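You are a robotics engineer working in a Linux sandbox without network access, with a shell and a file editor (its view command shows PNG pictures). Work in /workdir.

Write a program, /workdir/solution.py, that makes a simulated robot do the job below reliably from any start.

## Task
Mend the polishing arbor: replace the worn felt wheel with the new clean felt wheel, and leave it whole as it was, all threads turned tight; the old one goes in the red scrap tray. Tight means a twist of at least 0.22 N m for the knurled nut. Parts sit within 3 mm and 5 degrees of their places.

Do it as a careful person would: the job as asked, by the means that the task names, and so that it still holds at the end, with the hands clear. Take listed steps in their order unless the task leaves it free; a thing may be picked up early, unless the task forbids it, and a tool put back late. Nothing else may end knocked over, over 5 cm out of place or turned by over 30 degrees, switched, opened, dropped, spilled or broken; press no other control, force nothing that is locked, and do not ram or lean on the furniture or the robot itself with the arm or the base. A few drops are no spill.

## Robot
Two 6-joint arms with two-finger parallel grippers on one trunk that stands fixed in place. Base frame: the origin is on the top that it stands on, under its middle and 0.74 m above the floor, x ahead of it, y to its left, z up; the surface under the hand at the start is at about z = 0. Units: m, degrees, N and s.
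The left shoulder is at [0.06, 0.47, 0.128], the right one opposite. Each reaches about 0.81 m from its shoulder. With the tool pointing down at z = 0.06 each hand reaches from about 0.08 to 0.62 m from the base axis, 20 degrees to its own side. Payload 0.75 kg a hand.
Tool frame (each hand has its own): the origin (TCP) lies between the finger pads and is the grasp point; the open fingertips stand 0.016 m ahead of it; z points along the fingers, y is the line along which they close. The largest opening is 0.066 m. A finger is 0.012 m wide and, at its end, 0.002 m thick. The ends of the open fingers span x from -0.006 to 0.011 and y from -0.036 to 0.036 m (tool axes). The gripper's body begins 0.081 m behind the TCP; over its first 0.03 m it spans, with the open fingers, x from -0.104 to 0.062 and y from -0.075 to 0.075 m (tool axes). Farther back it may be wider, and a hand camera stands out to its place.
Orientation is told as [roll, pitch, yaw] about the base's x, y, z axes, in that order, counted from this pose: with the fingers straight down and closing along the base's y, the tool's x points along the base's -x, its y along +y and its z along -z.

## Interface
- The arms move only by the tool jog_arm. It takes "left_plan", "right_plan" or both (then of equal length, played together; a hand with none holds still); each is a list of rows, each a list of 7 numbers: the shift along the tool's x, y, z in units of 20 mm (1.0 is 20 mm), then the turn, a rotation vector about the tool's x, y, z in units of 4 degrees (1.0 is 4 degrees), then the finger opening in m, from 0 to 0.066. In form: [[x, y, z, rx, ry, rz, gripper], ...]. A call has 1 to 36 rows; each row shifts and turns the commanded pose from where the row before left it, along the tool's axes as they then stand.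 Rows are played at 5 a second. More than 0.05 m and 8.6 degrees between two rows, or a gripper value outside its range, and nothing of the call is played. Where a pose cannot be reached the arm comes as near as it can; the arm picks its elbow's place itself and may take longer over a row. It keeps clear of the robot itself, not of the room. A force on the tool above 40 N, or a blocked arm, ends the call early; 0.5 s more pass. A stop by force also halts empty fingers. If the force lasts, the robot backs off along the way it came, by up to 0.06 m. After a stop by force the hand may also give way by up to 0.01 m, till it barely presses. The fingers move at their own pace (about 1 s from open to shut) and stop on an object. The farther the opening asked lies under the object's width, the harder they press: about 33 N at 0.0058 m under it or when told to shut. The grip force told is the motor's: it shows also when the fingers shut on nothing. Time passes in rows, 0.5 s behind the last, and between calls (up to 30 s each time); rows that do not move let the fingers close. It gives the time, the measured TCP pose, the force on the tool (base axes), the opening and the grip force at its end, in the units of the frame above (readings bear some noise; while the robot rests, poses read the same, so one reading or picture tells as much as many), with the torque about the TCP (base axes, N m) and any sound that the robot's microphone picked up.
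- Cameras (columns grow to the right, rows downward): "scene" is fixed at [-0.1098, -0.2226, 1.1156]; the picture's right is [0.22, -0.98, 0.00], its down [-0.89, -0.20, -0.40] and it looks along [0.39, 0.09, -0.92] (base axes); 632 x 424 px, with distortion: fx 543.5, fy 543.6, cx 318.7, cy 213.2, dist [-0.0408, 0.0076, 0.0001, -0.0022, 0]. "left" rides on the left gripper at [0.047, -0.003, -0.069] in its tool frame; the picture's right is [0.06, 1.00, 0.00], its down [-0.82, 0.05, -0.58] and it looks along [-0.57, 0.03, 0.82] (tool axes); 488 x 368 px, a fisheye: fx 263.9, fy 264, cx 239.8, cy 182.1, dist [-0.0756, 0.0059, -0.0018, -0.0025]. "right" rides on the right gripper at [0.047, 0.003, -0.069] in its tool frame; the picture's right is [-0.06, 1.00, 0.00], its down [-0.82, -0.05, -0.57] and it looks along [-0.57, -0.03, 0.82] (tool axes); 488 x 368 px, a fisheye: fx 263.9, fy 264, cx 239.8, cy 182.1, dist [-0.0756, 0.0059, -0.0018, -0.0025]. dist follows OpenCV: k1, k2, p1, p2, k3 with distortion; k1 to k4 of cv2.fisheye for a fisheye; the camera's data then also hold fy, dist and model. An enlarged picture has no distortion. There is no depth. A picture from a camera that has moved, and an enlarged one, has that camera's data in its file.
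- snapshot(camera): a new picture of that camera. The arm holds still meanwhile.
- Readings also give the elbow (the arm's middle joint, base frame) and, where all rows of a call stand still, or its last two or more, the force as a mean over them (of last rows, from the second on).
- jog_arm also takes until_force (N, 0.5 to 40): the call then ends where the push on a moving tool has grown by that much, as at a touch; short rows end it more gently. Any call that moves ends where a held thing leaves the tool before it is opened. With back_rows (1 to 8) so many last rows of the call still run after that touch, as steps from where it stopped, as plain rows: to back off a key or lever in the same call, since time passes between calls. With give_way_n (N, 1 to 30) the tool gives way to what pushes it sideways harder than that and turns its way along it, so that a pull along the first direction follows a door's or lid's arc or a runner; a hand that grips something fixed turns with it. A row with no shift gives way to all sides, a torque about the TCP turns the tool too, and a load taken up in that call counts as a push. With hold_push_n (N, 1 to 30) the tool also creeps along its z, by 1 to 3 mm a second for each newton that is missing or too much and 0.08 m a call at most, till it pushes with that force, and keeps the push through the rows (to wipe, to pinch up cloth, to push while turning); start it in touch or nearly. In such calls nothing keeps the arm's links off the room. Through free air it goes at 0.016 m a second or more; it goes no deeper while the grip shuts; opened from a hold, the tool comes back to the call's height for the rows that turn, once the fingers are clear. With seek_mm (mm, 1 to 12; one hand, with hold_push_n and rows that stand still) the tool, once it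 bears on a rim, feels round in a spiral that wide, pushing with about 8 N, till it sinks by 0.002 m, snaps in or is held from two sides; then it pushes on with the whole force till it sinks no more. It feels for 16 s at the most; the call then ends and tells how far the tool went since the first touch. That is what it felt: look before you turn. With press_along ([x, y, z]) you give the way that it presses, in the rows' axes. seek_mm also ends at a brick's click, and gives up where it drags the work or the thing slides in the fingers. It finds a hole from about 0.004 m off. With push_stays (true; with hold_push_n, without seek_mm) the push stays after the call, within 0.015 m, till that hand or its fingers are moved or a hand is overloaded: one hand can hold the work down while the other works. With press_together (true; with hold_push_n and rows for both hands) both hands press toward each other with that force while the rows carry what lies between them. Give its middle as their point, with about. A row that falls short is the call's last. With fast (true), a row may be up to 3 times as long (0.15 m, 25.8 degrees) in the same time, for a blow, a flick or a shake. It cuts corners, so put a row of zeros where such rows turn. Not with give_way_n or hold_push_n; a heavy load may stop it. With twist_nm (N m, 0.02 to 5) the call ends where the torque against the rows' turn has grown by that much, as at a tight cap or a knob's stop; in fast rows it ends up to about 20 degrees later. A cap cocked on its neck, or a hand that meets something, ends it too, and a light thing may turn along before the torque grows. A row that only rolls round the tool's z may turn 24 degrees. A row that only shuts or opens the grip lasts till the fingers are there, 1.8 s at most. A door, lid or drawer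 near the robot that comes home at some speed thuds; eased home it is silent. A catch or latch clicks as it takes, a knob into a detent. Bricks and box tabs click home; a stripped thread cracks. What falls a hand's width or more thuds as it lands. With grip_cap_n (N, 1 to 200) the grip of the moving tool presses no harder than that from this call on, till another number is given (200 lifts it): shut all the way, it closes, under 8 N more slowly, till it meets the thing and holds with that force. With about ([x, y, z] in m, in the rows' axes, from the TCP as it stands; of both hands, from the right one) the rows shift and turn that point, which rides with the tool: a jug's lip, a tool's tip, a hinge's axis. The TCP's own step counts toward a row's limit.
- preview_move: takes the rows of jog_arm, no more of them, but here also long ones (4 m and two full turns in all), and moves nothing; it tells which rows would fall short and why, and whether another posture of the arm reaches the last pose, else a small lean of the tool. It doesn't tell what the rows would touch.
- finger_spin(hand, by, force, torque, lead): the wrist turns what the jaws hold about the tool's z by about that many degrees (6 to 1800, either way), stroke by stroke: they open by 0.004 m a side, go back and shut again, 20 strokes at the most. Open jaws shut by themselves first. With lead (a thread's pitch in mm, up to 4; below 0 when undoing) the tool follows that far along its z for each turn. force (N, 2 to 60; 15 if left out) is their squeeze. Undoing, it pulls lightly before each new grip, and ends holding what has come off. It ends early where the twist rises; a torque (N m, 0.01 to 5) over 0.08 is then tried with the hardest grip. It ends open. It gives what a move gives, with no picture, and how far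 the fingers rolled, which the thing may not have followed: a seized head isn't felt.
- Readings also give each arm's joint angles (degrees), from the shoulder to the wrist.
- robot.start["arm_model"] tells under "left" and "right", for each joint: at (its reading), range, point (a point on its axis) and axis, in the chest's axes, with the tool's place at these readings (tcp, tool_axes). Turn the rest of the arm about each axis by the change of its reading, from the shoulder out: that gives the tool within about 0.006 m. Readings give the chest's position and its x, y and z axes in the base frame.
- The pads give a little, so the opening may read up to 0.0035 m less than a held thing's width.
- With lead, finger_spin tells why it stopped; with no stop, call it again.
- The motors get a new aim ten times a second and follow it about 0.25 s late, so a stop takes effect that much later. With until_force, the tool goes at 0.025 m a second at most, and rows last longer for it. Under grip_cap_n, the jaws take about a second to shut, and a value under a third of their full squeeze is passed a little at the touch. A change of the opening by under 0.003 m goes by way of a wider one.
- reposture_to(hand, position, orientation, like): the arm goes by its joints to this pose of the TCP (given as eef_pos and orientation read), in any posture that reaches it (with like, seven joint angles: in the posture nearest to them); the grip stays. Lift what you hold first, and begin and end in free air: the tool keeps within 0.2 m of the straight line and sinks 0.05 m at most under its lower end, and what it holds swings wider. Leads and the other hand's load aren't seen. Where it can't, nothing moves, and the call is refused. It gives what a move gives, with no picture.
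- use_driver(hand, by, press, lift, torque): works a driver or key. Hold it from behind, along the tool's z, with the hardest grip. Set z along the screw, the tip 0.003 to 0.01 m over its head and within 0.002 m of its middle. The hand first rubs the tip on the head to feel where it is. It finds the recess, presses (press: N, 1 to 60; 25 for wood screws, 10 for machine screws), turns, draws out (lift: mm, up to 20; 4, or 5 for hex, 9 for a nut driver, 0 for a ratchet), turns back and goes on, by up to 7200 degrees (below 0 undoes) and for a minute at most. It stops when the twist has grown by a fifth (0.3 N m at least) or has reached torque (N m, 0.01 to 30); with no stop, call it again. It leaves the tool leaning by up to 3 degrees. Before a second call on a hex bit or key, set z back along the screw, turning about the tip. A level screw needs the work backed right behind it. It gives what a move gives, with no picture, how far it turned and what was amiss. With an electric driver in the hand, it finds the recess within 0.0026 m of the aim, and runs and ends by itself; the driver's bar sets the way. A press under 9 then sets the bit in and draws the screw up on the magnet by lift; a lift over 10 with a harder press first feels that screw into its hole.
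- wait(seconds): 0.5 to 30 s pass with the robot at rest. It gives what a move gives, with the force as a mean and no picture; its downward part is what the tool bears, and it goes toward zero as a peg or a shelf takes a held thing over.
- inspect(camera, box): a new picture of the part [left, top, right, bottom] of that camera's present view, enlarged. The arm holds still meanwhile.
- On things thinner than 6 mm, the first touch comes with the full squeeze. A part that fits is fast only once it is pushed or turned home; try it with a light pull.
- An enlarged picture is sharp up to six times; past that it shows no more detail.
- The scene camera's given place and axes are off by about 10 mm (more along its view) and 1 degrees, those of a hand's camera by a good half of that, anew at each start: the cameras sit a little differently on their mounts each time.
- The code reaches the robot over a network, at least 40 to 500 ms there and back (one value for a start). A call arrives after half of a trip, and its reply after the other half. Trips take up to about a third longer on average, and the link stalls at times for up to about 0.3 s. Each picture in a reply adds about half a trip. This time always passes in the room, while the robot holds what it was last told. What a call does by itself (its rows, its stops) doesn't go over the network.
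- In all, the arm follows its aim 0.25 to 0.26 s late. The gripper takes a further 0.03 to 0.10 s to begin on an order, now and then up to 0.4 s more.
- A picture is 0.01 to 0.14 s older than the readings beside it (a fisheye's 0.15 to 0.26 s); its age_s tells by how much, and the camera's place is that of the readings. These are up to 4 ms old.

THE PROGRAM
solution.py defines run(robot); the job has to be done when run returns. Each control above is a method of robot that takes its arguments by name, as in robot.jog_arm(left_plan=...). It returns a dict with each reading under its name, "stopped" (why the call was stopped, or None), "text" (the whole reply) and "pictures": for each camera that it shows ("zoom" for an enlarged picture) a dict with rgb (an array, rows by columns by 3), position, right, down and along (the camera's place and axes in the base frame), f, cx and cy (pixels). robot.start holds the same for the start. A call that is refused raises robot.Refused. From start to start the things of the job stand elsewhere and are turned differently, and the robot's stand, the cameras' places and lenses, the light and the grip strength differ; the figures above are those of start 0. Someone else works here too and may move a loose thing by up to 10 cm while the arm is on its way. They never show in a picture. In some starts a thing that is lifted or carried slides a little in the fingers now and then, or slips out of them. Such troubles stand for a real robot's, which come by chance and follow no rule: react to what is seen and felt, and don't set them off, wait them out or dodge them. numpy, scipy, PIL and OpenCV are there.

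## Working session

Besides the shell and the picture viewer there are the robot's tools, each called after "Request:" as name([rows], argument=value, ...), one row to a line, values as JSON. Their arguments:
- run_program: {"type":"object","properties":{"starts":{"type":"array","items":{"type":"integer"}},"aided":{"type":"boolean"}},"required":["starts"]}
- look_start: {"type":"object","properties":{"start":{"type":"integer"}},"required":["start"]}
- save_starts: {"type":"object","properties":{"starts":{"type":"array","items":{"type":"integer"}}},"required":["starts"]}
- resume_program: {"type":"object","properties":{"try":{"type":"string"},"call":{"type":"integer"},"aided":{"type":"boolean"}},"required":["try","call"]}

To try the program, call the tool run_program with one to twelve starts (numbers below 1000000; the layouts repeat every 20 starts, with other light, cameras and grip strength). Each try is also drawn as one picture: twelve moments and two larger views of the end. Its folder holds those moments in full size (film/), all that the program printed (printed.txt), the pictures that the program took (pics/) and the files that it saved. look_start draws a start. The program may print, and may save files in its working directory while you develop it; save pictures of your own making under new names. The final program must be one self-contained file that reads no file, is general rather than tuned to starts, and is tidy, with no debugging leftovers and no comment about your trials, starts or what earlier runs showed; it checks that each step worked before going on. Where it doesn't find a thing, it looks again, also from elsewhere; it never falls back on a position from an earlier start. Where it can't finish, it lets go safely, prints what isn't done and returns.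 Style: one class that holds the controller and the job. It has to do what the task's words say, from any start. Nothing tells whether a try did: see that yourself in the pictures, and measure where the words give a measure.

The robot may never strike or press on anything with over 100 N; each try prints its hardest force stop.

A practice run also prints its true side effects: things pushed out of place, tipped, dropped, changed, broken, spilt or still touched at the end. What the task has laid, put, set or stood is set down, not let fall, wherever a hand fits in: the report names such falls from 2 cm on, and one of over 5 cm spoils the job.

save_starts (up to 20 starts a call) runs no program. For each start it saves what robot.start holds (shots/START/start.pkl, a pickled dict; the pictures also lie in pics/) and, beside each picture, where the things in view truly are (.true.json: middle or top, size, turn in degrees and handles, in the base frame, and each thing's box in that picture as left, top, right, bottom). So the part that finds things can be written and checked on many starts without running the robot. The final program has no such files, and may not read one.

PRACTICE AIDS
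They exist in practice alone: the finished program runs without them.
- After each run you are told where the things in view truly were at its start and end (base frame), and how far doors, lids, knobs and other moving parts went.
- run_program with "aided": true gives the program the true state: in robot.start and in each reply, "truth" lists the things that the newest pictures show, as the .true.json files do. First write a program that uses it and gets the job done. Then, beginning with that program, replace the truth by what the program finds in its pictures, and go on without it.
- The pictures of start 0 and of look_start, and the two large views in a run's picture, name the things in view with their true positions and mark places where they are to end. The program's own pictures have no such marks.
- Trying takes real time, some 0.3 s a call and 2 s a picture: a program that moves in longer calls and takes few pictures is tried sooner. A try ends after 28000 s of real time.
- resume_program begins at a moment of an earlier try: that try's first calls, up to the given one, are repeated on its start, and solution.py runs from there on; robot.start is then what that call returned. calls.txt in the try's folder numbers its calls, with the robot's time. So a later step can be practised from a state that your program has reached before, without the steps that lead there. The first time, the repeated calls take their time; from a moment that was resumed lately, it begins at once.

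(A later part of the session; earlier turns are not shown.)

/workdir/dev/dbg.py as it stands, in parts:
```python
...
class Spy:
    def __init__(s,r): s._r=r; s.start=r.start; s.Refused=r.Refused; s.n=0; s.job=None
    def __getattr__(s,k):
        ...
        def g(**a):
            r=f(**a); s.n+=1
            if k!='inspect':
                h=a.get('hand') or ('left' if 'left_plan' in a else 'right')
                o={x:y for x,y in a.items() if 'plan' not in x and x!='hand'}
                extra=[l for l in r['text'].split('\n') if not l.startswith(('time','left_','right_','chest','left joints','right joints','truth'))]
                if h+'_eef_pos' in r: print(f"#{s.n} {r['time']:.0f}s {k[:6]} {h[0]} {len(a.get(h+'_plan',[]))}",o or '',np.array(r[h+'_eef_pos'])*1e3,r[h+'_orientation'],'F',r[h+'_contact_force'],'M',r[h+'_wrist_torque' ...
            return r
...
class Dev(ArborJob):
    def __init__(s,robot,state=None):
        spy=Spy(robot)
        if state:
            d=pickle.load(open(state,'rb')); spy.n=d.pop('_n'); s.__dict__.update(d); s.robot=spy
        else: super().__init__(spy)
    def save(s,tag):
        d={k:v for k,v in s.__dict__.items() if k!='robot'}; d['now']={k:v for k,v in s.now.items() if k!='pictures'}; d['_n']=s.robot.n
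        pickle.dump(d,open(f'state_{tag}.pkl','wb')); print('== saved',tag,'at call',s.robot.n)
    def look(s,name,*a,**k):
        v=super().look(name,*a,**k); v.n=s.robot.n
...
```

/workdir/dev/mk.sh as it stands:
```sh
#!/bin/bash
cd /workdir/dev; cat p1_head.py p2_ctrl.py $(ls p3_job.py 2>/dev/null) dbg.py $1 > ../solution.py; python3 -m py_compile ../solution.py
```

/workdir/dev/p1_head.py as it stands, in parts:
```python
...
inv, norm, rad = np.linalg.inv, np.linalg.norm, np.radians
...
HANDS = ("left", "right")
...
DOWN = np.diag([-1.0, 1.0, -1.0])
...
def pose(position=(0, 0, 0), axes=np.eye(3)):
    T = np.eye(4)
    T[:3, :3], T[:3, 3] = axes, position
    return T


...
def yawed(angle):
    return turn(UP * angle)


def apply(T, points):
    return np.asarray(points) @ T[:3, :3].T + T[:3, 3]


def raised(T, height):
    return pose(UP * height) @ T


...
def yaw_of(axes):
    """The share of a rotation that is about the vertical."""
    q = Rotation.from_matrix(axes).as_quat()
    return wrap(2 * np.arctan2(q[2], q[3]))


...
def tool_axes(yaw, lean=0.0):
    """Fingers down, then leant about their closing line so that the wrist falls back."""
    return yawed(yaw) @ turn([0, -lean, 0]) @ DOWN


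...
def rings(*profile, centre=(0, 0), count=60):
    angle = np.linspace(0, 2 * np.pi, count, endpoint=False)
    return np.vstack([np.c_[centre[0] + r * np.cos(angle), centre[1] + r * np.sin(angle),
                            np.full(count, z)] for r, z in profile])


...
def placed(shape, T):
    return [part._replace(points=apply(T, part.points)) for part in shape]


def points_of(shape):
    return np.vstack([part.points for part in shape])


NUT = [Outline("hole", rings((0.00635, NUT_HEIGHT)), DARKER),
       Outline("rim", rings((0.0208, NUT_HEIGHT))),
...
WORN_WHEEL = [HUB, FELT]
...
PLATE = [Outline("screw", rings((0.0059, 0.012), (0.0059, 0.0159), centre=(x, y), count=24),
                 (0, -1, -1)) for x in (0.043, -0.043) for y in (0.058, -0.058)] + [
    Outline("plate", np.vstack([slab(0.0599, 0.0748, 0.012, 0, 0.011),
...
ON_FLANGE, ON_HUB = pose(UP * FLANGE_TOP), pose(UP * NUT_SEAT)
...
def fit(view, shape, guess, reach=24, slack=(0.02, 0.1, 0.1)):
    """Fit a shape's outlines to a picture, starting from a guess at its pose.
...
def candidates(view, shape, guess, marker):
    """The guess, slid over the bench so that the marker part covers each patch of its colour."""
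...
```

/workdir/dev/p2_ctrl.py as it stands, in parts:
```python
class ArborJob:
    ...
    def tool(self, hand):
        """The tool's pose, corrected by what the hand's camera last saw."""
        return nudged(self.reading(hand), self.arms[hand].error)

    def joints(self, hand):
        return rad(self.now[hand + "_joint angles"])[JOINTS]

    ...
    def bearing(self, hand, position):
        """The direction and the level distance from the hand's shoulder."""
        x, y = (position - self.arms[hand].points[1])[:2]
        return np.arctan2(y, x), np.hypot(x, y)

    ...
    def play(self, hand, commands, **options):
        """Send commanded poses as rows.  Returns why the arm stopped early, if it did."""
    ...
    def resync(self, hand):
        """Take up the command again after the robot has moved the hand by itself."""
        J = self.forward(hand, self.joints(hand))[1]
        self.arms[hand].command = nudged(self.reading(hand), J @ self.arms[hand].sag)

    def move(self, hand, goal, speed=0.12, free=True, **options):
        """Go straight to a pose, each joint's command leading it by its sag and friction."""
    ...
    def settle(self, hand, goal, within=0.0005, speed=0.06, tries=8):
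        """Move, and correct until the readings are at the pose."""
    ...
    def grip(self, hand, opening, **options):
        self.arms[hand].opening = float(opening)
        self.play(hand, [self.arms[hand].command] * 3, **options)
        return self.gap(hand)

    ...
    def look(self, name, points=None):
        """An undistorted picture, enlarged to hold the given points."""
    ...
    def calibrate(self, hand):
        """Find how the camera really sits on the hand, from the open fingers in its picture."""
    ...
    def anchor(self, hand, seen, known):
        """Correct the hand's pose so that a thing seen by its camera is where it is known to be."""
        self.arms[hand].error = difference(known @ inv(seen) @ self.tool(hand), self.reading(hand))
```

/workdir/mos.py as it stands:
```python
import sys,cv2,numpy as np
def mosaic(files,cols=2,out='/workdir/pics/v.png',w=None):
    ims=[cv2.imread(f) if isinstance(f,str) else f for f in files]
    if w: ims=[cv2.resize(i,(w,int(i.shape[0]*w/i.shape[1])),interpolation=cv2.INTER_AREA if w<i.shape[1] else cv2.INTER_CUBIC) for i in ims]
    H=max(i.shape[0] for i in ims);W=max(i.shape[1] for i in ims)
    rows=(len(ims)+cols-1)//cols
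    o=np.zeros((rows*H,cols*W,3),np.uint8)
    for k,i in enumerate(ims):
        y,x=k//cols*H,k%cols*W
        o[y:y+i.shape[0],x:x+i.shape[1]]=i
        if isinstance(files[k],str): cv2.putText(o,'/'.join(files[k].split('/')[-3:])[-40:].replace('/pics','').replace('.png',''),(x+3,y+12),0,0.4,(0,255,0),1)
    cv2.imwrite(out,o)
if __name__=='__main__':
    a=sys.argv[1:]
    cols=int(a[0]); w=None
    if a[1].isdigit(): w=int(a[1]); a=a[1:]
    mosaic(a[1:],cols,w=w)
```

View /workdir/pics/v.png

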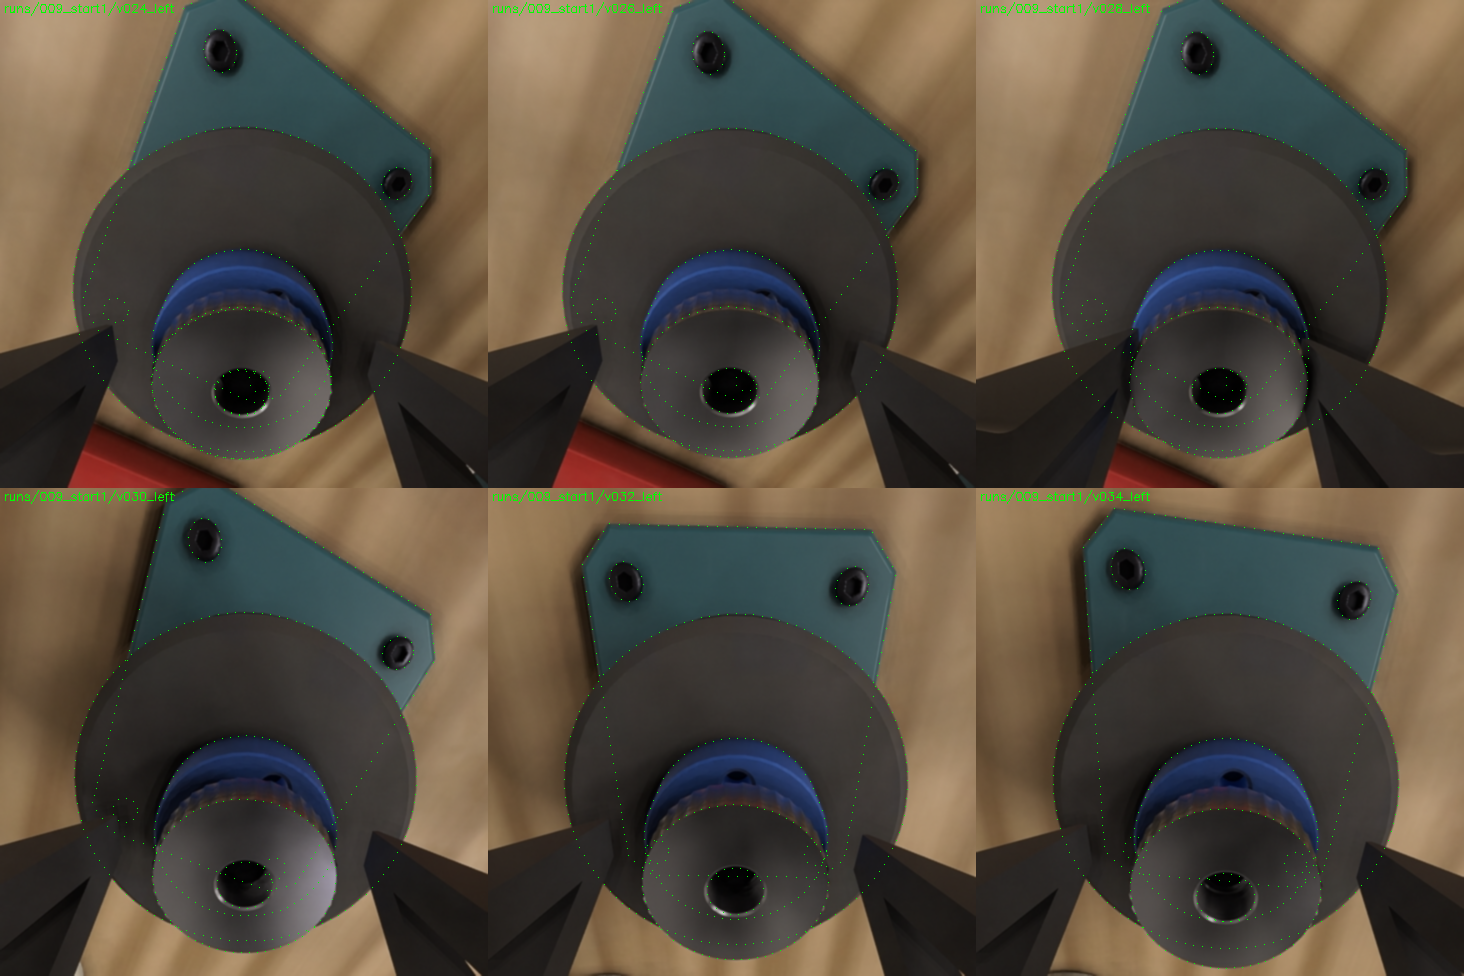

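```bash
cd /workdir/dev; cat > e5.py <<'E'
def run(robot):
    j=Dev(robot,'/workdir/runs/009_start1/state_b2.pkl')
    A=pose([0.255,0.07,0]);h='left';arm=j.arms[h]
    yaw=j.bearing(h,A[:3,3])[0]
    shape=placed(WORN_WHEEL,ON_FLANGE)+PLATE
    def roll(by,rise=0,step=22,**o):
        n=int(np.ceil(abs(np.degrees(by))/step));C=arm.command
        return j.play(h,[C@pose([0,0,-rise*k/n],yawed(-by*k/n)) for k in range(1,n+1)],**o)
    z=0.137+0.006
    for k in range(8):
        j.grip(h,0.054)
        roll(-rad(150)-j.joints(h)[5])
        G=pose([0.255,0.07,z],tool_axes(yaw-rad(150)-rad(4.5)*-1))
        G[:3,:3]=tool_axes(yaw_of(j.tool(h)[:3,:3]@DOWN))
        j.settle(h,G,0.0008)
        j.grip(h,0.0)
        for i in range(3): roll(rad(100),0.00175*100/360)
        z+=0.00175*300/360
        C=arm.command.copy();z0=j.tool(h)[2,3]
        j.play(h,[raised(C,0.004),raised(C,0.008),raised(C,0.012)])
        print('rose',j.tool(h)[2,3]-z0,'nut up',z-0.137)
        if j.tool(h)[2,3]-z0>0.004: break
        j.play(h,[C])
    v=j.look(h,apply(A,points_of(shape)));r=fit(v,NUT,j.tool(h)@pose([0,0,0.02],DOWN),16)
    j.move(h,pose([0.255,0.07,0.19],j.tool(h)[:3,:3]),0.04)
    j.move(h,pose([0.255,0.07,0.19],tool_axes(yaw)))
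    v=j.look(h,apply(j.tool(h),rings((0.03,0),(0.03,.02))));r=fit(v,NUT,j.tool(h)@pose([0,0,0.02],DOWN),16)
    v=j.look('scene',apply(A,rings((0.03,0.1),(0.03,.2))))
    j.save('a')
E
./mk.sh e5.py
```

```text
(no output)
```

Request:
resume_program(try="009_start1", call=34, aided=true)

```text
start 1: the program crashed; ended at 254 s after 3 calls; force stops 0; side effects: none; picture: runs/010_start1/film.png
truly, at the start (base frame, m): clean felt wheel middle [0.343, 0.282, 0.022], turned 26.0 degrees; knurled nut middle [0.255, 0.07, 0.126], turned -90.0 degrees; worn felt wheel middle [0.255, 0.07, 0.095], turned -90.0 degrees; felt scrap top [0.26, -0.16, 0.004], turned -93.0 degrees; red scrap tray middle [0.26, -0.16, 0.015], turned -93.0 degrees; leaflet middle [0.549, 0.107, 0.133], turned -89.0 degrees
truly, at the end (base frame, m): clean felt wheel middle [0.343, 0.282, 0.022], turned 26.0 degrees; knurled nut middle [0.255, 0.07, 0.134], turned -112.0 degrees; worn felt wheel middle [0.255, 0.07, 0.095], turned -90.0 degrees; felt scrap top [0.26, -0.16, 0.004], turned -93.0 degrees; red scrap tray middle [0.26, -0.16, 0.015], turned -93.0 degrees; leaflet middle [0.549, 0.107, 0.133], turned -89.0 degrees
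#35 250s jog_ar l 3  [261.5  73.9 142.2] [-2.0, -3.4, 78.2] F [-1.5, 2.9, -1.2] M 0.01 g 0.054 0.0 
#36 253s jog_ar l 14  [261.6  74.  142.3] [-3.9, 0.5, 144.8] F [-2.3, 3.6, -1.4] M 0.01 g 0.054 0.1 
Traceback (most recent call last):
  File "solution.py", line 567, in run
    j.settle(h,G,0.0008)
    ~~~~~~~~^^^^^^^^^^^^
  File "solution.py", line 436, in settle
    stopped = self.move(hand, goal, speed)
  File "solution.py", line 427, in move
    stopped = self.play(hand, commands + commands[-1:] * (len(path) > 3), **options)
  File "solution.py", line 404, in play
    self.now = self.robot.jog_arm(**{hand + "_plan": rows}, **options)
               ~~~~~~~~~~~~~~~~~~^^^^^^^^^^^^^^^^^^^^^^^^^^^^^^^^^^^^^
  File "solution.py", line 527, in g
    r=f(**a); s.n+=1
Refused: row 1 steps farther than a row can; nothing moved
```

```bash
cd /workdir; d=$(ls -d runs/* | tail -1); echo $d; cat $d/printed.txt | grep -v "jog_ar l 1 .*g 0.05" | cut -c1-150 | head -40; python3 mos.py 3 $(ls $d/v*.png | tail -6)
```

```text
runs/010_start1
#35 250s jog_ar l 3  [261.5  73.9 142.2] [-2.0, -3.4, 78.2] F [-1.5, 2.9, -1.2] M 0.01 g 0.054 0.0 
#36 253s jog_ar l 14  [261.6  74.  142.3] [-3.9, 0.5, 144.8] F [-2.3, 3.6, -1.4] M 0.01 g 0.054 0.1 
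Traceback (most recent call last):
  File "solution.py", line 567, in run
    j.settle(h,G,0.0008)
    ~~~~~~~~^^^^^^^^^^^^
  File "solution.py", line 436, in settle
    stopped = self.move(hand, goal, speed)
  File "solution.py", line 427, in move
    stopped = self.play(hand, commands + commands[-1:] * (len(path) > 3), **options)
  File "solution.py", line 404, in play
    self.now = self.robot.jog_arm(**{hand + "_plan": rows}, **options)
               ~~~~~~~~~~~~~~~~~~^^^^^^^^^^^^^^^^^^^^^^^^^^^^^^^^^^^^^
  File "solution.py", line 527, in g
    r=f(**a); s.n+=1
Refused: row 1 steps farther than a row can; nothing movedls: cannot access 'runs/010_start1/v*.png': No such file or directory
Traceback (most recent call last):
  File "/workdir/mos.py", line 16, in <module>
    if a[1].isdigit(): w=int(a[1]); a=a[1:]
       ~^^^
IndexError: list index out of range
```

View /workdir/pics/v.png

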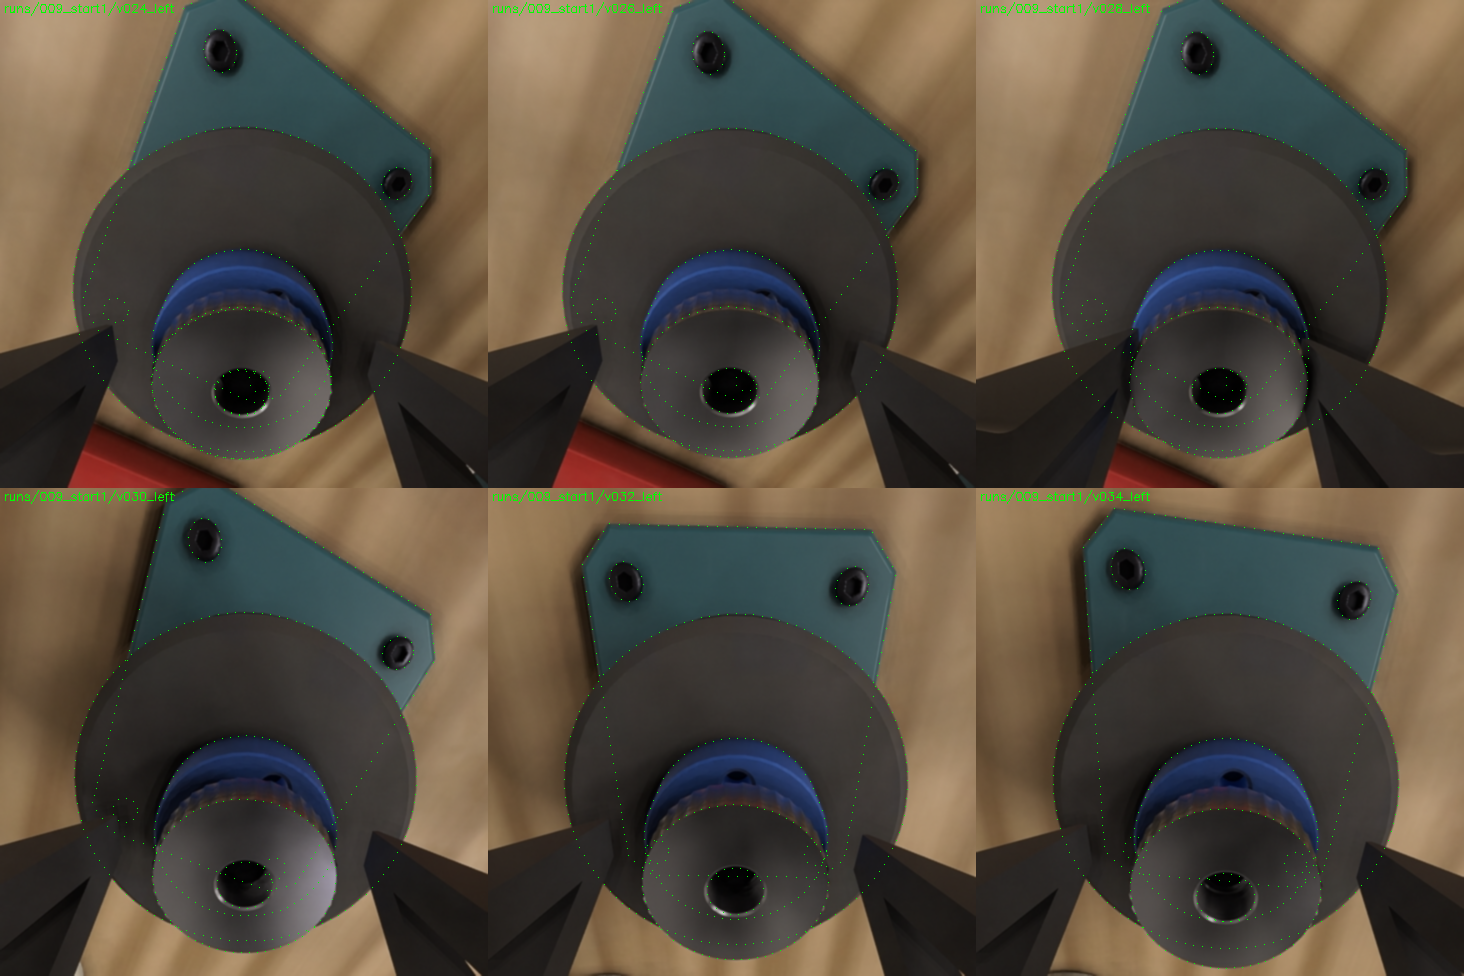

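```bash
cd /workdir/dev; python3 - <<'E'
s=open('dbg.py').read()
s=s.replace("s.robot=spy\n","s.robot=spy\n            if 'left_eef_pos' in robot.start:\n                old=s.now;s.now=robot.start\n                for h in HANDS:\n                    if norm(np.array(old[h+'_eef_pos'])-s.now[h+'_eef_pos'])>0.001 or abs(old[h+'_orientation'][2]-s.now[h+'_orientation'][2])>1: s.resync(h)\n")
s=s.replace("if h+'_eef_pos' in r: print","if h+'_eef_pos' in r and (s.job is None or extra or o or len(a.get(h+'_plan',[]))!=1): print")
s=s.replace("        else: super().__init__(spy)","        else: super().__init__(spy)\n        spy.job=s")
s=s.replace("'truth'))]","'truth'))and not(l.startswith('stops so far'))]")
open('dbg.py','w').write(s)
E
cat > e5.py <<'E'
def run(robot):
    j=Dev(robot)
    A=pose([0.255,0.07,0]);h='left';arm=j.arms[h]
    j.move('right',pose([0.25,-0.35,0.28],tool_axes(0)))
    yaw=j.bearing(h,A[:3,3])[0]
    j.move(h,pose([0.255,0.07,0.21],tool_axes(yaw)))
    j.calibrate(h),j.calibrate('right')
    full=placed(NUT,ON_HUB)+placed(WORN_WHEEL,ON_FLANGE)+PLATE
    for k,z in enumerate((0.165,0.137)):
        v=j.look(h,apply(A,points_of(full)))
        r=fit(v,full,next(candidates(v,full,A,'hub')),40); assert r.score>.6
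        j.anchor(h,r.pose,A)
        j.settle(h,pose([0.255,0.07,z],tool_axes(yaw)))
    shape=full[2:]
    def roll(by,rise=0,step=22,**o):
        n=int(np.ceil(abs(np.degrees(by))/step));C=arm.command
        return j.play(h,[C@pose([0,0,-rise*k/n],yawed(-by*k/n)) for k in range(1,n+1)],**o)
    z=0.137
    for k in range(12):
        j.grip(h,0.054)
        roll(-rad(150)-j.joints(h)[5])
        G=pose([0.255,0.07,z],tool_axes(yaw_of(j.tool(h)[:3,:3]@DOWN)))
        j.settle(h,G,0.0008)
        j.grip(h,0.0)
        if k==0:
            for i in range(5): roll(rad(2),step=1)
        roll(rad(300),0.00175*300/360)
        z+=0.00175*300/360
        C=arm.command.copy();z0=j.tool(h)[2,3]
        j.play(h,[raised(C,0.004),raised(C,0.008),raised(C,0.012)])
        print('rose',j.tool(h)[2,3]-z0,'nut up',z-0.137)
        if j.tool(h)[2,3]-z0>0.004: break
        j.play(h,[C])
    v=j.look(h,apply(A,points_of(shape)));r=fit(v,NUT,j.tool(h)@pose([0,0,0.02],DOWN),16)
    j.move(h,pose([0.255,0.07,0.19],j.tool(h)[:3,:3]),0.04)
    j.move(h,pose([0.255,0.07,0.19],tool_axes(yaw)))
    v=j.look(h,apply(j.tool(h),rings((0.03,0),(0.03,.02))));r=fit(v,NUT,j.tool(h)@pose([0,0,0.02],DOWN),16)
    v=j.look('scene',apply(A,rings((0.03,0.1),(0.03,.2))))
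    j.save('a')
E
./mk.sh e5.py
```

```text
(no output)
```

Request:
run_program(starts=[1], aided=true)

```text
start 1: the program ran to its end; ended at 140 s after 76 calls; force stops 0; side effects: felt nut is still touched; picture: runs/011_start1/film.png
truly, at the start (base frame, m): clean felt wheel middle [0.343, 0.282, 0.022], turned 26.0 degrees; knurled nut middle [0.255, 0.07, 0.126], turned -90.0 degrees; worn felt wheel middle [0.255, 0.07, 0.095], turned -90.0 degrees; felt scrap top [0.26, -0.16, 0.004], turned -93.0 degrees; red scrap tray middle [0.26, -0.16, 0.015], turned -93.0 degrees; leaflet middle [0.549, 0.107, 0.133], turned -89.0 degrees
truly, at the end (base frame, m): clean felt wheel middle [0.343, 0.282, 0.022], turned 26.0 degrees; knurled nut middle [0.255, 0.072, 0.18], turned 70.0 degrees; worn felt wheel middle [0.255, 0.07, 0.095], turned -90.0 degrees; felt scrap top [0.26, -0.16, 0.004], turned -93.0 degrees; red scrap tray middle [0.26, -0.16, 0.015], turned -93.0 degrees; leaflet middle [0.549, 0.107, 0.133], turned -89.0 degrees
 F [0.9, -2.7, 0.6] M 0.01 g 0.0541 0.1 
#43 75s jog_ar l 3  [261.6  74.7 140.1] [-4.3, -0.2, 145.7] F [2.2, -4.2, -1.2] M 0.01 g 0.0402 32.8 
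#44 79s jog_ar l 14  [261.5  74.6 141.4] [-2.0, -3.7, 85.3] F [2.6, -4.6, -3.4] M -0.03 g 0.0402 33.1 
#45 80s jog_ar l 3  [261.5  75.8 144.9] [-1.7, -4.2, 85.6] F [-0.4, 5.1, -25.1] M -0.04 g 0.0407 32.6 
rose 0.003500000000000003 nut up 0.005833333333333357
#47 83s jog_ar l 3  [262.4  73.6 144.9] [-2.2, -3.3, 85.6] F [4.0, -7.5, 0.9] M 0.0 g 0.0543 0.1 
#48 87s jog_ar l 14  [262.   73.1 145.6] [-3.9, 0.3, 145.2] F [4.1, -8.1, 1.3] M 0.02 g 0.0543 0.1 
#51 91s jog_ar l 3  [261.8  74.8 140.2] [-4.4, -0.1, 145.3] F [0.6, -1.2, 3.4] M 0.01 g 0.04 32.2 
#52 94s jog_ar l 14  [261.7  74.5 141.6] [-2.0, -3.9, 84.9] F [-1.6, 2.8, 2.7] M -0.03 g 0.04 33.2 
#53 96s jog_ar l 3  [261.7  74.5 141.7] [-1.7, -4.5, 85.0] F [-0.5, 1.2, -17.2] M -0.06 g 0.0402 32.4 
rose 9.999999999998899e-05 nut up 0.007291666666666696
#55 98s jog_ar l 3  [261.4  75.4 138.6] [-1.8, -4.3, 85.5] F [2.6, -5.7, 2.7] M 0.01 g 0.0541 0.0 
#56 102s jog_ar l 14  [261.2  76.1 138.6] [-4.7, -0.8, 145.1] F [0.1, 0.7, 1.1] M 0.0 g 0.0541 0.0 
#62 109s jog_ar l 3  [261.4  75.  141.7] [-4.3, -0.2, 145.1] F [-0.6, 0.2, 0.8] M -0.01 g 0.0399 32.5 
#63 113s jog_ar l 14  [261.9  74.9 143.2] [-2.0, -4.0, 84.4] F [0.4, -2.1, 4.7] M -0.07 g 0.0399 33.1 
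#64 114s jog_ar l 3  [261.8  74.8 143.3] [-1.8, -4.2, 84.4] F [-0.6, 2.2, -17.6] M -0.08 g 0.0403 32.5 
rose 0.00010000000000001674 nut up 0.008750000000000036
#66 117s jog_ar l 3  [262.1  74.4 142.5] [-2.0, -3.9, 85.2] F [1.0, -4.0, 2.6] M 0.03 g 0.0543 0.1 
#67 121s jog_ar l 14  [262.1  75.4 141.9] [-4.6, -0.2, 145.3] F [-2.5, 4.1, -2.3] M 0.03 g 0.0543 0.0 
#69 124s jog_ar l 3  [261.3  75.1 142.2] [-4.4, -0.4, 145.1] F [-0.5, 1.8, -1.2] M 0.01 g 0.0402 32.1 
#70 127s jog_ar l 14  [261.6  75.1 143.7] [-1.8, -4.0, 85.3] F [2.1, -3.4, -0.4] M 0.03 g 0.0402 32.5 
#71 129s jog_ar l 3  [261.3  76.  150.5] [-1.6, -4.4, 85.5] F [0.5, -0.2, -5.9] M -0.04 g 0.0402 32.3 
rose 0.0068000000000000005 nut up 0.010208333333333375
   fit v72 0.66 hole:13 rim:61 nut:0/0.84 moved mm  -0.1  -0.1   0.6 deg  -0.5   0.1   1.5
#73 131s jog_ar l 6  [261.3  76.2 186. ] [-1.6, -4.8, 85.8] F [-1.8, 3.4, -6.1] M -0.03 g 0.0402 32.5 
#74 138s jog_ar l 30  [262.   75.9 187.8] [3.6, 2.7, -68.4] F [1.4, -4.7, -2.3] M 0.05 g 0.0402 32.1 
   fit v75 0.71 hole:18 rim:122 nut:0/0.82 moved mm   0.0   0.1   0.7 deg   0.3   0.0  -0.1
== saved a at call 76
```

```bash
cd /workdir; ls; ls dev runs; cat dev/p1_head.py
```

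```text
__pycache__
dev
mos.py
pics
runs
shots
solution.py
start0
dev:
X1.pkl
ba.pkl
ba.py
col.py
dbg.py
e1.py
e2.py
e3.py
e4.py
e5.py
he.py
lib0.py
mk.sh
off.sh
p1_head.py
p2_ctrl.py
t1.py
vis0.py

runs:
003_start1
004_start16
005_start1
006_start1
007_start1
007_start2
008_start1
009_start1
010_start1
011_start1
"""Replace the felt wheel of a polishing arbor.

The arms' readings are only a rough guide, so every fine move is steered by fitting the
parts' outlines to a hand camera's picture.  Lengths are in metres, angles in radians.
"""
from collections import namedtuple
from types import SimpleNamespace

import cv2
import numpy as np
from scipy.spatial.transform import Rotation

inv, norm, rad = np.linalg.inv, np.linalg.norm, np.radians

# The robot
HANDS = ("left", "right")
JOINTS = [0, 1, 3, 4, 5, 6]
DOWN = np.diag([-1.0, 1.0, -1.0])
UP = np.array([0.0, 0.0, 1.0])
OPEN = 0.066
TIP = 0.016
# A finger's outline as the hand camera sees it; y counts from the finger's inner face.
FINGER = np.array([[13.9, 13.2, -10], [8.8, 1.5, 16], [8.8, -0.1, 16],
                   [-1.2, -0.1, 16], [-10.7, 2.5, -10]]) / 1000

# The parts
FLANGE_TOP, WHEEL_HEIGHT, FELT_HEIGHT, NUT_HEIGHT = 0.073, 0.044, 0.029, 0.017
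NUT_SEAT = FLANGE_TOP + WHEEL_HEIGHT
STUD_TOP = 0.128
WHEEL_RADIUS, HUB_RADIUS, NUT_RADIUS, PIN_OFFSET = 0.05, 0.024, 0.021, 0.0165
PITCH_MM = 1.75
WOOD = np.array([140.0, 113.0, 81.0])  # the bench, by which pictures are colour-balanced


class Trouble(Exception):
    """A step did not work and cannot be put right."""


# ---------------------------------------------------------------- poses

def pose(position=(0, 0, 0), axes=np.eye(3)):
    T = np.eye(4)
    T[:3, :3], T[:3, 3] = axes, position
    return T


def turn(vector):
    return Rotation.from_rotvec(vector).as_matrix()


def turn_vector(axes):
    return Rotation.from_matrix(axes).as_rotvec()


def yawed(angle):
    return turn(UP * angle)


def apply(T, points):
    return np.asarray(points) @ T[:3, :3].T + T[:3, 3]


def raised(T, height):
    return pose(UP * height) @ T


def difference(A, B):
    """The shift and turn, in base axes, that take pose B to pose A."""
    return np.r_[A[:3, 3] - B[:3, 3], turn_vector(A[:3, :3] @ B[:3, :3].T)]


def nudged(T, change):
    return pose(T[:3, 3] + change[:3], turn(change[3:]) @ T[:3, :3])


def wrap(angle, period=2 * np.pi):
    return (angle + period / 2) % period - period / 2


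def yaw_of(axes):
    """The share of a rotation that is about the vertical."""
    q = Rotation.from_matrix(axes).as_quat()
    return wrap(2 * np.arctan2(q[2], q[3]))


def tilt_of(T):
    return np.arccos(np.clip(T[2, 2], -1, 1))


def levelled(T):
    return pose(T[:3, 3], yawed(yaw_of(T[:3, :3])))


def tool_axes(yaw, lean=0.0):
    """Fingers down, then leant about their closing line so that the wrist falls back."""
    return yawed(yaw) @ turn([0, -lean, 0]) @ DOWN


# ---------------------------------------------------------------- shapes

# A convex outline.  tint: how the colour changes from outside to inside (None: anyhow).
# An outline with a colour is a solid body, and hides those listed after it.
Outline = namedtuple("Outline", "name points tint colour weight", defaults=(None, None, 1.0))
DARKER, BRIGHTER, BLUER = (-0.6, -0.6, -0.6), (0, 0, 1), (-1, 0, 1)


def rings(*profile, centre=(0, 0), count=60):
    angle = np.linspace(0, 2 * np.pi, count, endpoint=False)
    return np.vstack([np.c_[centre[0] + r * np.cos(angle), centre[1] + r * np.sin(angle),
                            np.full(count, z)] for r, z in profile])


def slab(x, y, corner, *heights):
    return np.array([[sx * a, sy * b, z] for z in heights for sx in (1, -1) for sy in (1, -1)
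                     for a, b in ((x, y - corner), (x - corner, y))])


def placed(shape, T):
    return [part._replace(points=apply(T, part.points)) for part in shape]


def points_of(shape):
    return np.vstack([part.points for part in shape])


NUT = [Outline("hole", rings((0.00635, NUT_HEIGHT)), DARKER),
       Outline("rim", rings((0.0208, NUT_HEIGHT))),
       Outline("nut", rings((NUT_RADIUS, 0.004), (NUT_RADIUS, NUT_HEIGHT)), None, "grey", 0.0)]
HUB_HOLES = [Outline("bore", rings((0.0083, WHEEL_HEIGHT)), DARKER)] + [
    Outline("pin hole", rings((0.0036, WHEEL_HEIGHT), centre=(x, 0), count=24), DARKER)
    for x in (PIN_OFFSET, -PIN_OFFSET)]
HUB = Outline("hub", rings((0.0239, FELT_HEIGHT), (0.0239, WHEEL_HEIGHT)), BLUER, "blue")
FELT = Outline("felt", rings((0.0466, 0), (WHEEL_RADIUS, 0.0034), (WHEEL_RADIUS, 0.0256),
                             (0.0466, FELT_HEIGHT)), None, "dark")
WORN_WHEEL = [HUB, FELT]
CLEAN_WHEEL = [HUB, FELT._replace(tint=BRIGHTER, colour="pale")]
PLATE = [Outline("screw", rings((0.0059, 0.012), (0.0059, 0.0159), centre=(x, y), count=24),
                 (0, -1, -1)) for x in (0.043, -0.043) for y in (0.058, -0.058)] + [
    Outline("plate", np.vstack([slab(0.0599, 0.0748, 0.012, 0, 0.011),
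                                slab(0.0589, 0.0738, 0.012, 0.012)]), (-1, 1, 0), "teal")]
ON_FLANGE, ON_HUB = pose(UP * FLANGE_TOP), pose(UP * NUT_SEAT)


# ---------------------------------------------------------------- pictures

def project(view, points):
    p = apply(inv(view.camera), points)
    return p[:, :2] / np.maximum(p[:, 2:], 0.005) * view.f + view.centre


def on_plane(view, pixel, height):
    ray = view.camera[:3, :3] @ np.r_[(np.asarray(pixel[:2]) - view.centre) / view.f, 1]
    return view.camera[:3, 3] + ray * (height - view.camera[2, 3]) / min(ray[2], -1e-3)


def cover(view, bodies, margin=0):
    """The mask of the pixels that these convex bodies cover."""
    mask = np.zeros(view.image.shape[:2], np.uint8)
    for points in bodies:
        hull = cv2.convexHull(np.clip(project(view, points), -9999, 9999).round().astype(np.int32))
        cv2.fillConvexPoly(mask, hull, 1)
        if margin:
            cv2.polylines(mask, [hull], True, 1, 2 * margin)
    return mask > 0


def colours(image):
    """Masks of the colours that tell the things apart."""
    r, g, b = cv2.GaussianBlur(image, (0, 0), 0.7).transpose(2, 0, 1)
    total = r + g + b + 30
    red = (r - np.maximum(g, b)) / total > 0.25
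    wood = ((r - b) / total > 0.1) & ((r - g) / total > 0.03) & (total > 130) & ~red
    plain = (abs(r - b) / total < 0.09) & (abs(r - g) / total < 0.04)
    return dict(red=red, wood=wood, blue=(b - np.maximum(r, g)) / total > 0.12,
                teal=((g - r) / total > 0.05) & ((b - g) / total < 0.06),
                pale=plain & (b > 112), dark=plain & (b <= 112), grey=plain)


def prepare(view):
    """Add a picture's colour masks to it, sharp and softened."""
    view.colours = colours(view.image)
    view.patches = {name: cv2.GaussianBlur(mask * np.float32(60), (0, 0), 2)
                    for name, mask in view.colours.items()}
    return view


def blobs(mask, least=12):
    """The column, row and area of a mask's patches, the largest first."""
    _, _, stats, middles = cv2.connectedComponentsWithStats(mask.astype(np.uint8))
    area = stats[1:, cv2.CC_STAT_AREA]
    return [np.r_[middles[i + 1], area[i]] for i in np.argsort(-area)[:12] if area[i] >= least]


def trace(view, part, T):
    """Evenly spread points on a part's outline, with its outward normals in the picture."""
    pixels = project(view, apply(T, part.points))
    if part.name == "finger":
        a, b = np.arange(len(pixels) - 1), np.arange(1, len(pixels))
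    else:
        a = cv2.convexHull(pixels.astype(np.float32), returnPoints=False)[:, 0]
        b = np.roll(a, -1)
    along = pixels[b] - pixels[a]
    length = norm(along, axis=1) + 1e-9
    ends = np.r_[0, np.cumsum(length)]
    count = int(np.clip(ends[-1] / 4, 16, 240))
    s = (np.arange(count) + 0.5) * ends[-1] / count
    k = np.searchsorted(ends, s) - 1
    share = ((s - ends[k]) / length[k])[:, None]
    return (part.points[a[k]] * (1 - share) + part.points[b[k]] * share,
            along[k, ::-1] * [1, -1] / length[k, None], ends[-1])


def find_edges(image, pixels, normals, tint, reach):
    """How far along each normal the best edge lies, and how strong it is."""
    s = np.arange(-reach - 1, reach + 1.01, 0.5)
    grid = (pixels[:, None] + normals[:, None] * s[None, :, None]).astype(np.float32)
    values = np.atleast_3d(cv2.remap(image, grid[..., 0], grid[..., 1], cv2.INTER_LINEAR,
                                     borderMode=cv2.BORDER_REPLICATE))
    step = values[:, :-2] - values[:, 2:]
    step = norm(step, axis=2) if tint is None else step @ np.array(tint, float)
    s = s[1:-1]
    k = np.argmax((step * np.exp(-0.5 * (s / reach) ** 2))[:, 1:-1], axis=1) + 1
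    before, peak, after = (step[np.arange(len(k)), k + i] for i in (-1, 0, 1))
    fine = np.clip((before - after) / np.minimum(before - 2 * peak + after, -1e-6), -2, 2) / 4
    return s[k] + fine, np.where((peak >= before) & (peak >= after), peak, 0)


def match(view, shape, T, reach):
    """Pair a shape's visible outline points with edges: of colour patches if the reach is long."""
    hidden, size = view.hidden.copy(), np.array(view.image.shape[1::-1])
    rough = reach > 6 and any(part.colour for part in shape)
    found = []
    for part in shape:
        if part.colour if rough else part.weight:
            points, normals, length = trace(view, part, T)
            pixels = project(view, apply(T, points))
            column, row = np.clip(pixels, 0, size - 1).astype(int).T
            seen = ((pixels > 3) & (pixels < size - 4)).all(axis=1) & ~hidden[row, column]
            image, tint = (view.patches[part.colour], [1]) if rough else (view.image, part.tint)
            offset, strength = find_edges(image, pixels, normals, tint, min(reach, max(2, length / 8)))
            found.append([x[seen] for x in (
                points, normals, pixels + normals * offset[:, None],
                (part.weight or 0.3) * (strength > 3), np.full(len(seen), part.name))])
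        if part.colour:
            hidden |= cover(view, [apply(T, part.points)], 2)
    return [np.concatenate(x) for x in zip(*found)]


def regions(view, shape, T):
    """The pixels in which each solid part of a shape shows."""
    hidden, masks = view.hidden.copy(), {}
    for part in shape:
        if part.colour:
            masks[part.name] = cover(view, [apply(T, part.points)]) & ~hidden
            hidden |= masks[part.name]
    return masks


def fit(view, shape, guess, reach=24, slack=(0.02, 0.1, 0.1)):
    """Fit a shape's outlines to a picture, starting from a guess at its pose.

    slack is how far the guess may be off in place, tilt and yaw.  The result holds the pose,
    score (the share of the visible outline that lies on edges) and, for each part, hits (how
    many of its points do) and fill (the share of it that has the right colour).
    """
    middle = pose(UP * points_of(shape)[:, 2].max())
    prior = 1 / np.array([slack[0]] * 3 + [slack[1]] * 2 + [slack[2]]) ** 2
    T = guess
    for reach in [r for r in (reach, reach, 0.7 * reach, 0.5 * reach) if r > 6] + [6, 5, 4, 3, 2.5]:
        points, normals, edges, weights, names = match(view, shape, T, reach)
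        scale = reach / (3 if reach > 6 else 5)
        for _ in range(4):
            world = apply(T, points)
            p = apply(inv(view.camera), world)
            miss = ((project(view, world) - edges) * normals).sum(axis=1)
            slope = np.c_[normals, -(normals * p[:, :2]).sum(axis=1) / p[:, 2]]
            slope = slope * view.f / p[:, 2:] @ view.camera[:3, :3].T
            J = np.c_[slope, np.cross(world - (T @ middle)[:3, 3], slope)]
            w = weights / (scale ** 2 + miss ** 2)
            change = np.linalg.solve(
                J.T @ (J * w[:, None]) + np.diag(prior),
                J.T @ (w * miss) + prior * difference(T @ middle, guess @ middle))
            T = nudged(T @ middle, -change) @ inv(middle)
    good = (abs(miss) < 1) & (weights > 0)
    masks = regions(view, shape, T)
    return SimpleNamespace(
        pose=T, score=good.sum() / max(len(good), 30),
        hits={part.name: int(good[names == part.name].sum()) for part in shape},
        fill={part.name: view.colours[part.colour][masks[part.name]].sum() / max(masks[part.name].sum(), 1)
              for part in shape if part.colour})


def candidates(view, shape, guess, marker):
    """The guess, slid over the bench so that the marker part covers each patch of its colour."""
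    part = next(part for part in shape if part.name == marker)
    top = part.points[part.points[:, 2] == part.points[:, 2].max()].mean(axis=0)
    height = apply(guess, top)[2]
    for blob in blobs(view.colours[part.colour] & ~view.hidden):
        T = pose(on_plane(view, blob, height) - apply(guess, top)) @ guess
        rows, columns = np.nonzero(regions(view, shape, T)[marker])
        if 0.35 < blob[2] / (len(rows) + 1) < 2.5:
            yield pose(on_plane(view, blob, height)
                       - on_plane(view, (columns.mean(), rows.mean()), height)) @ T
```

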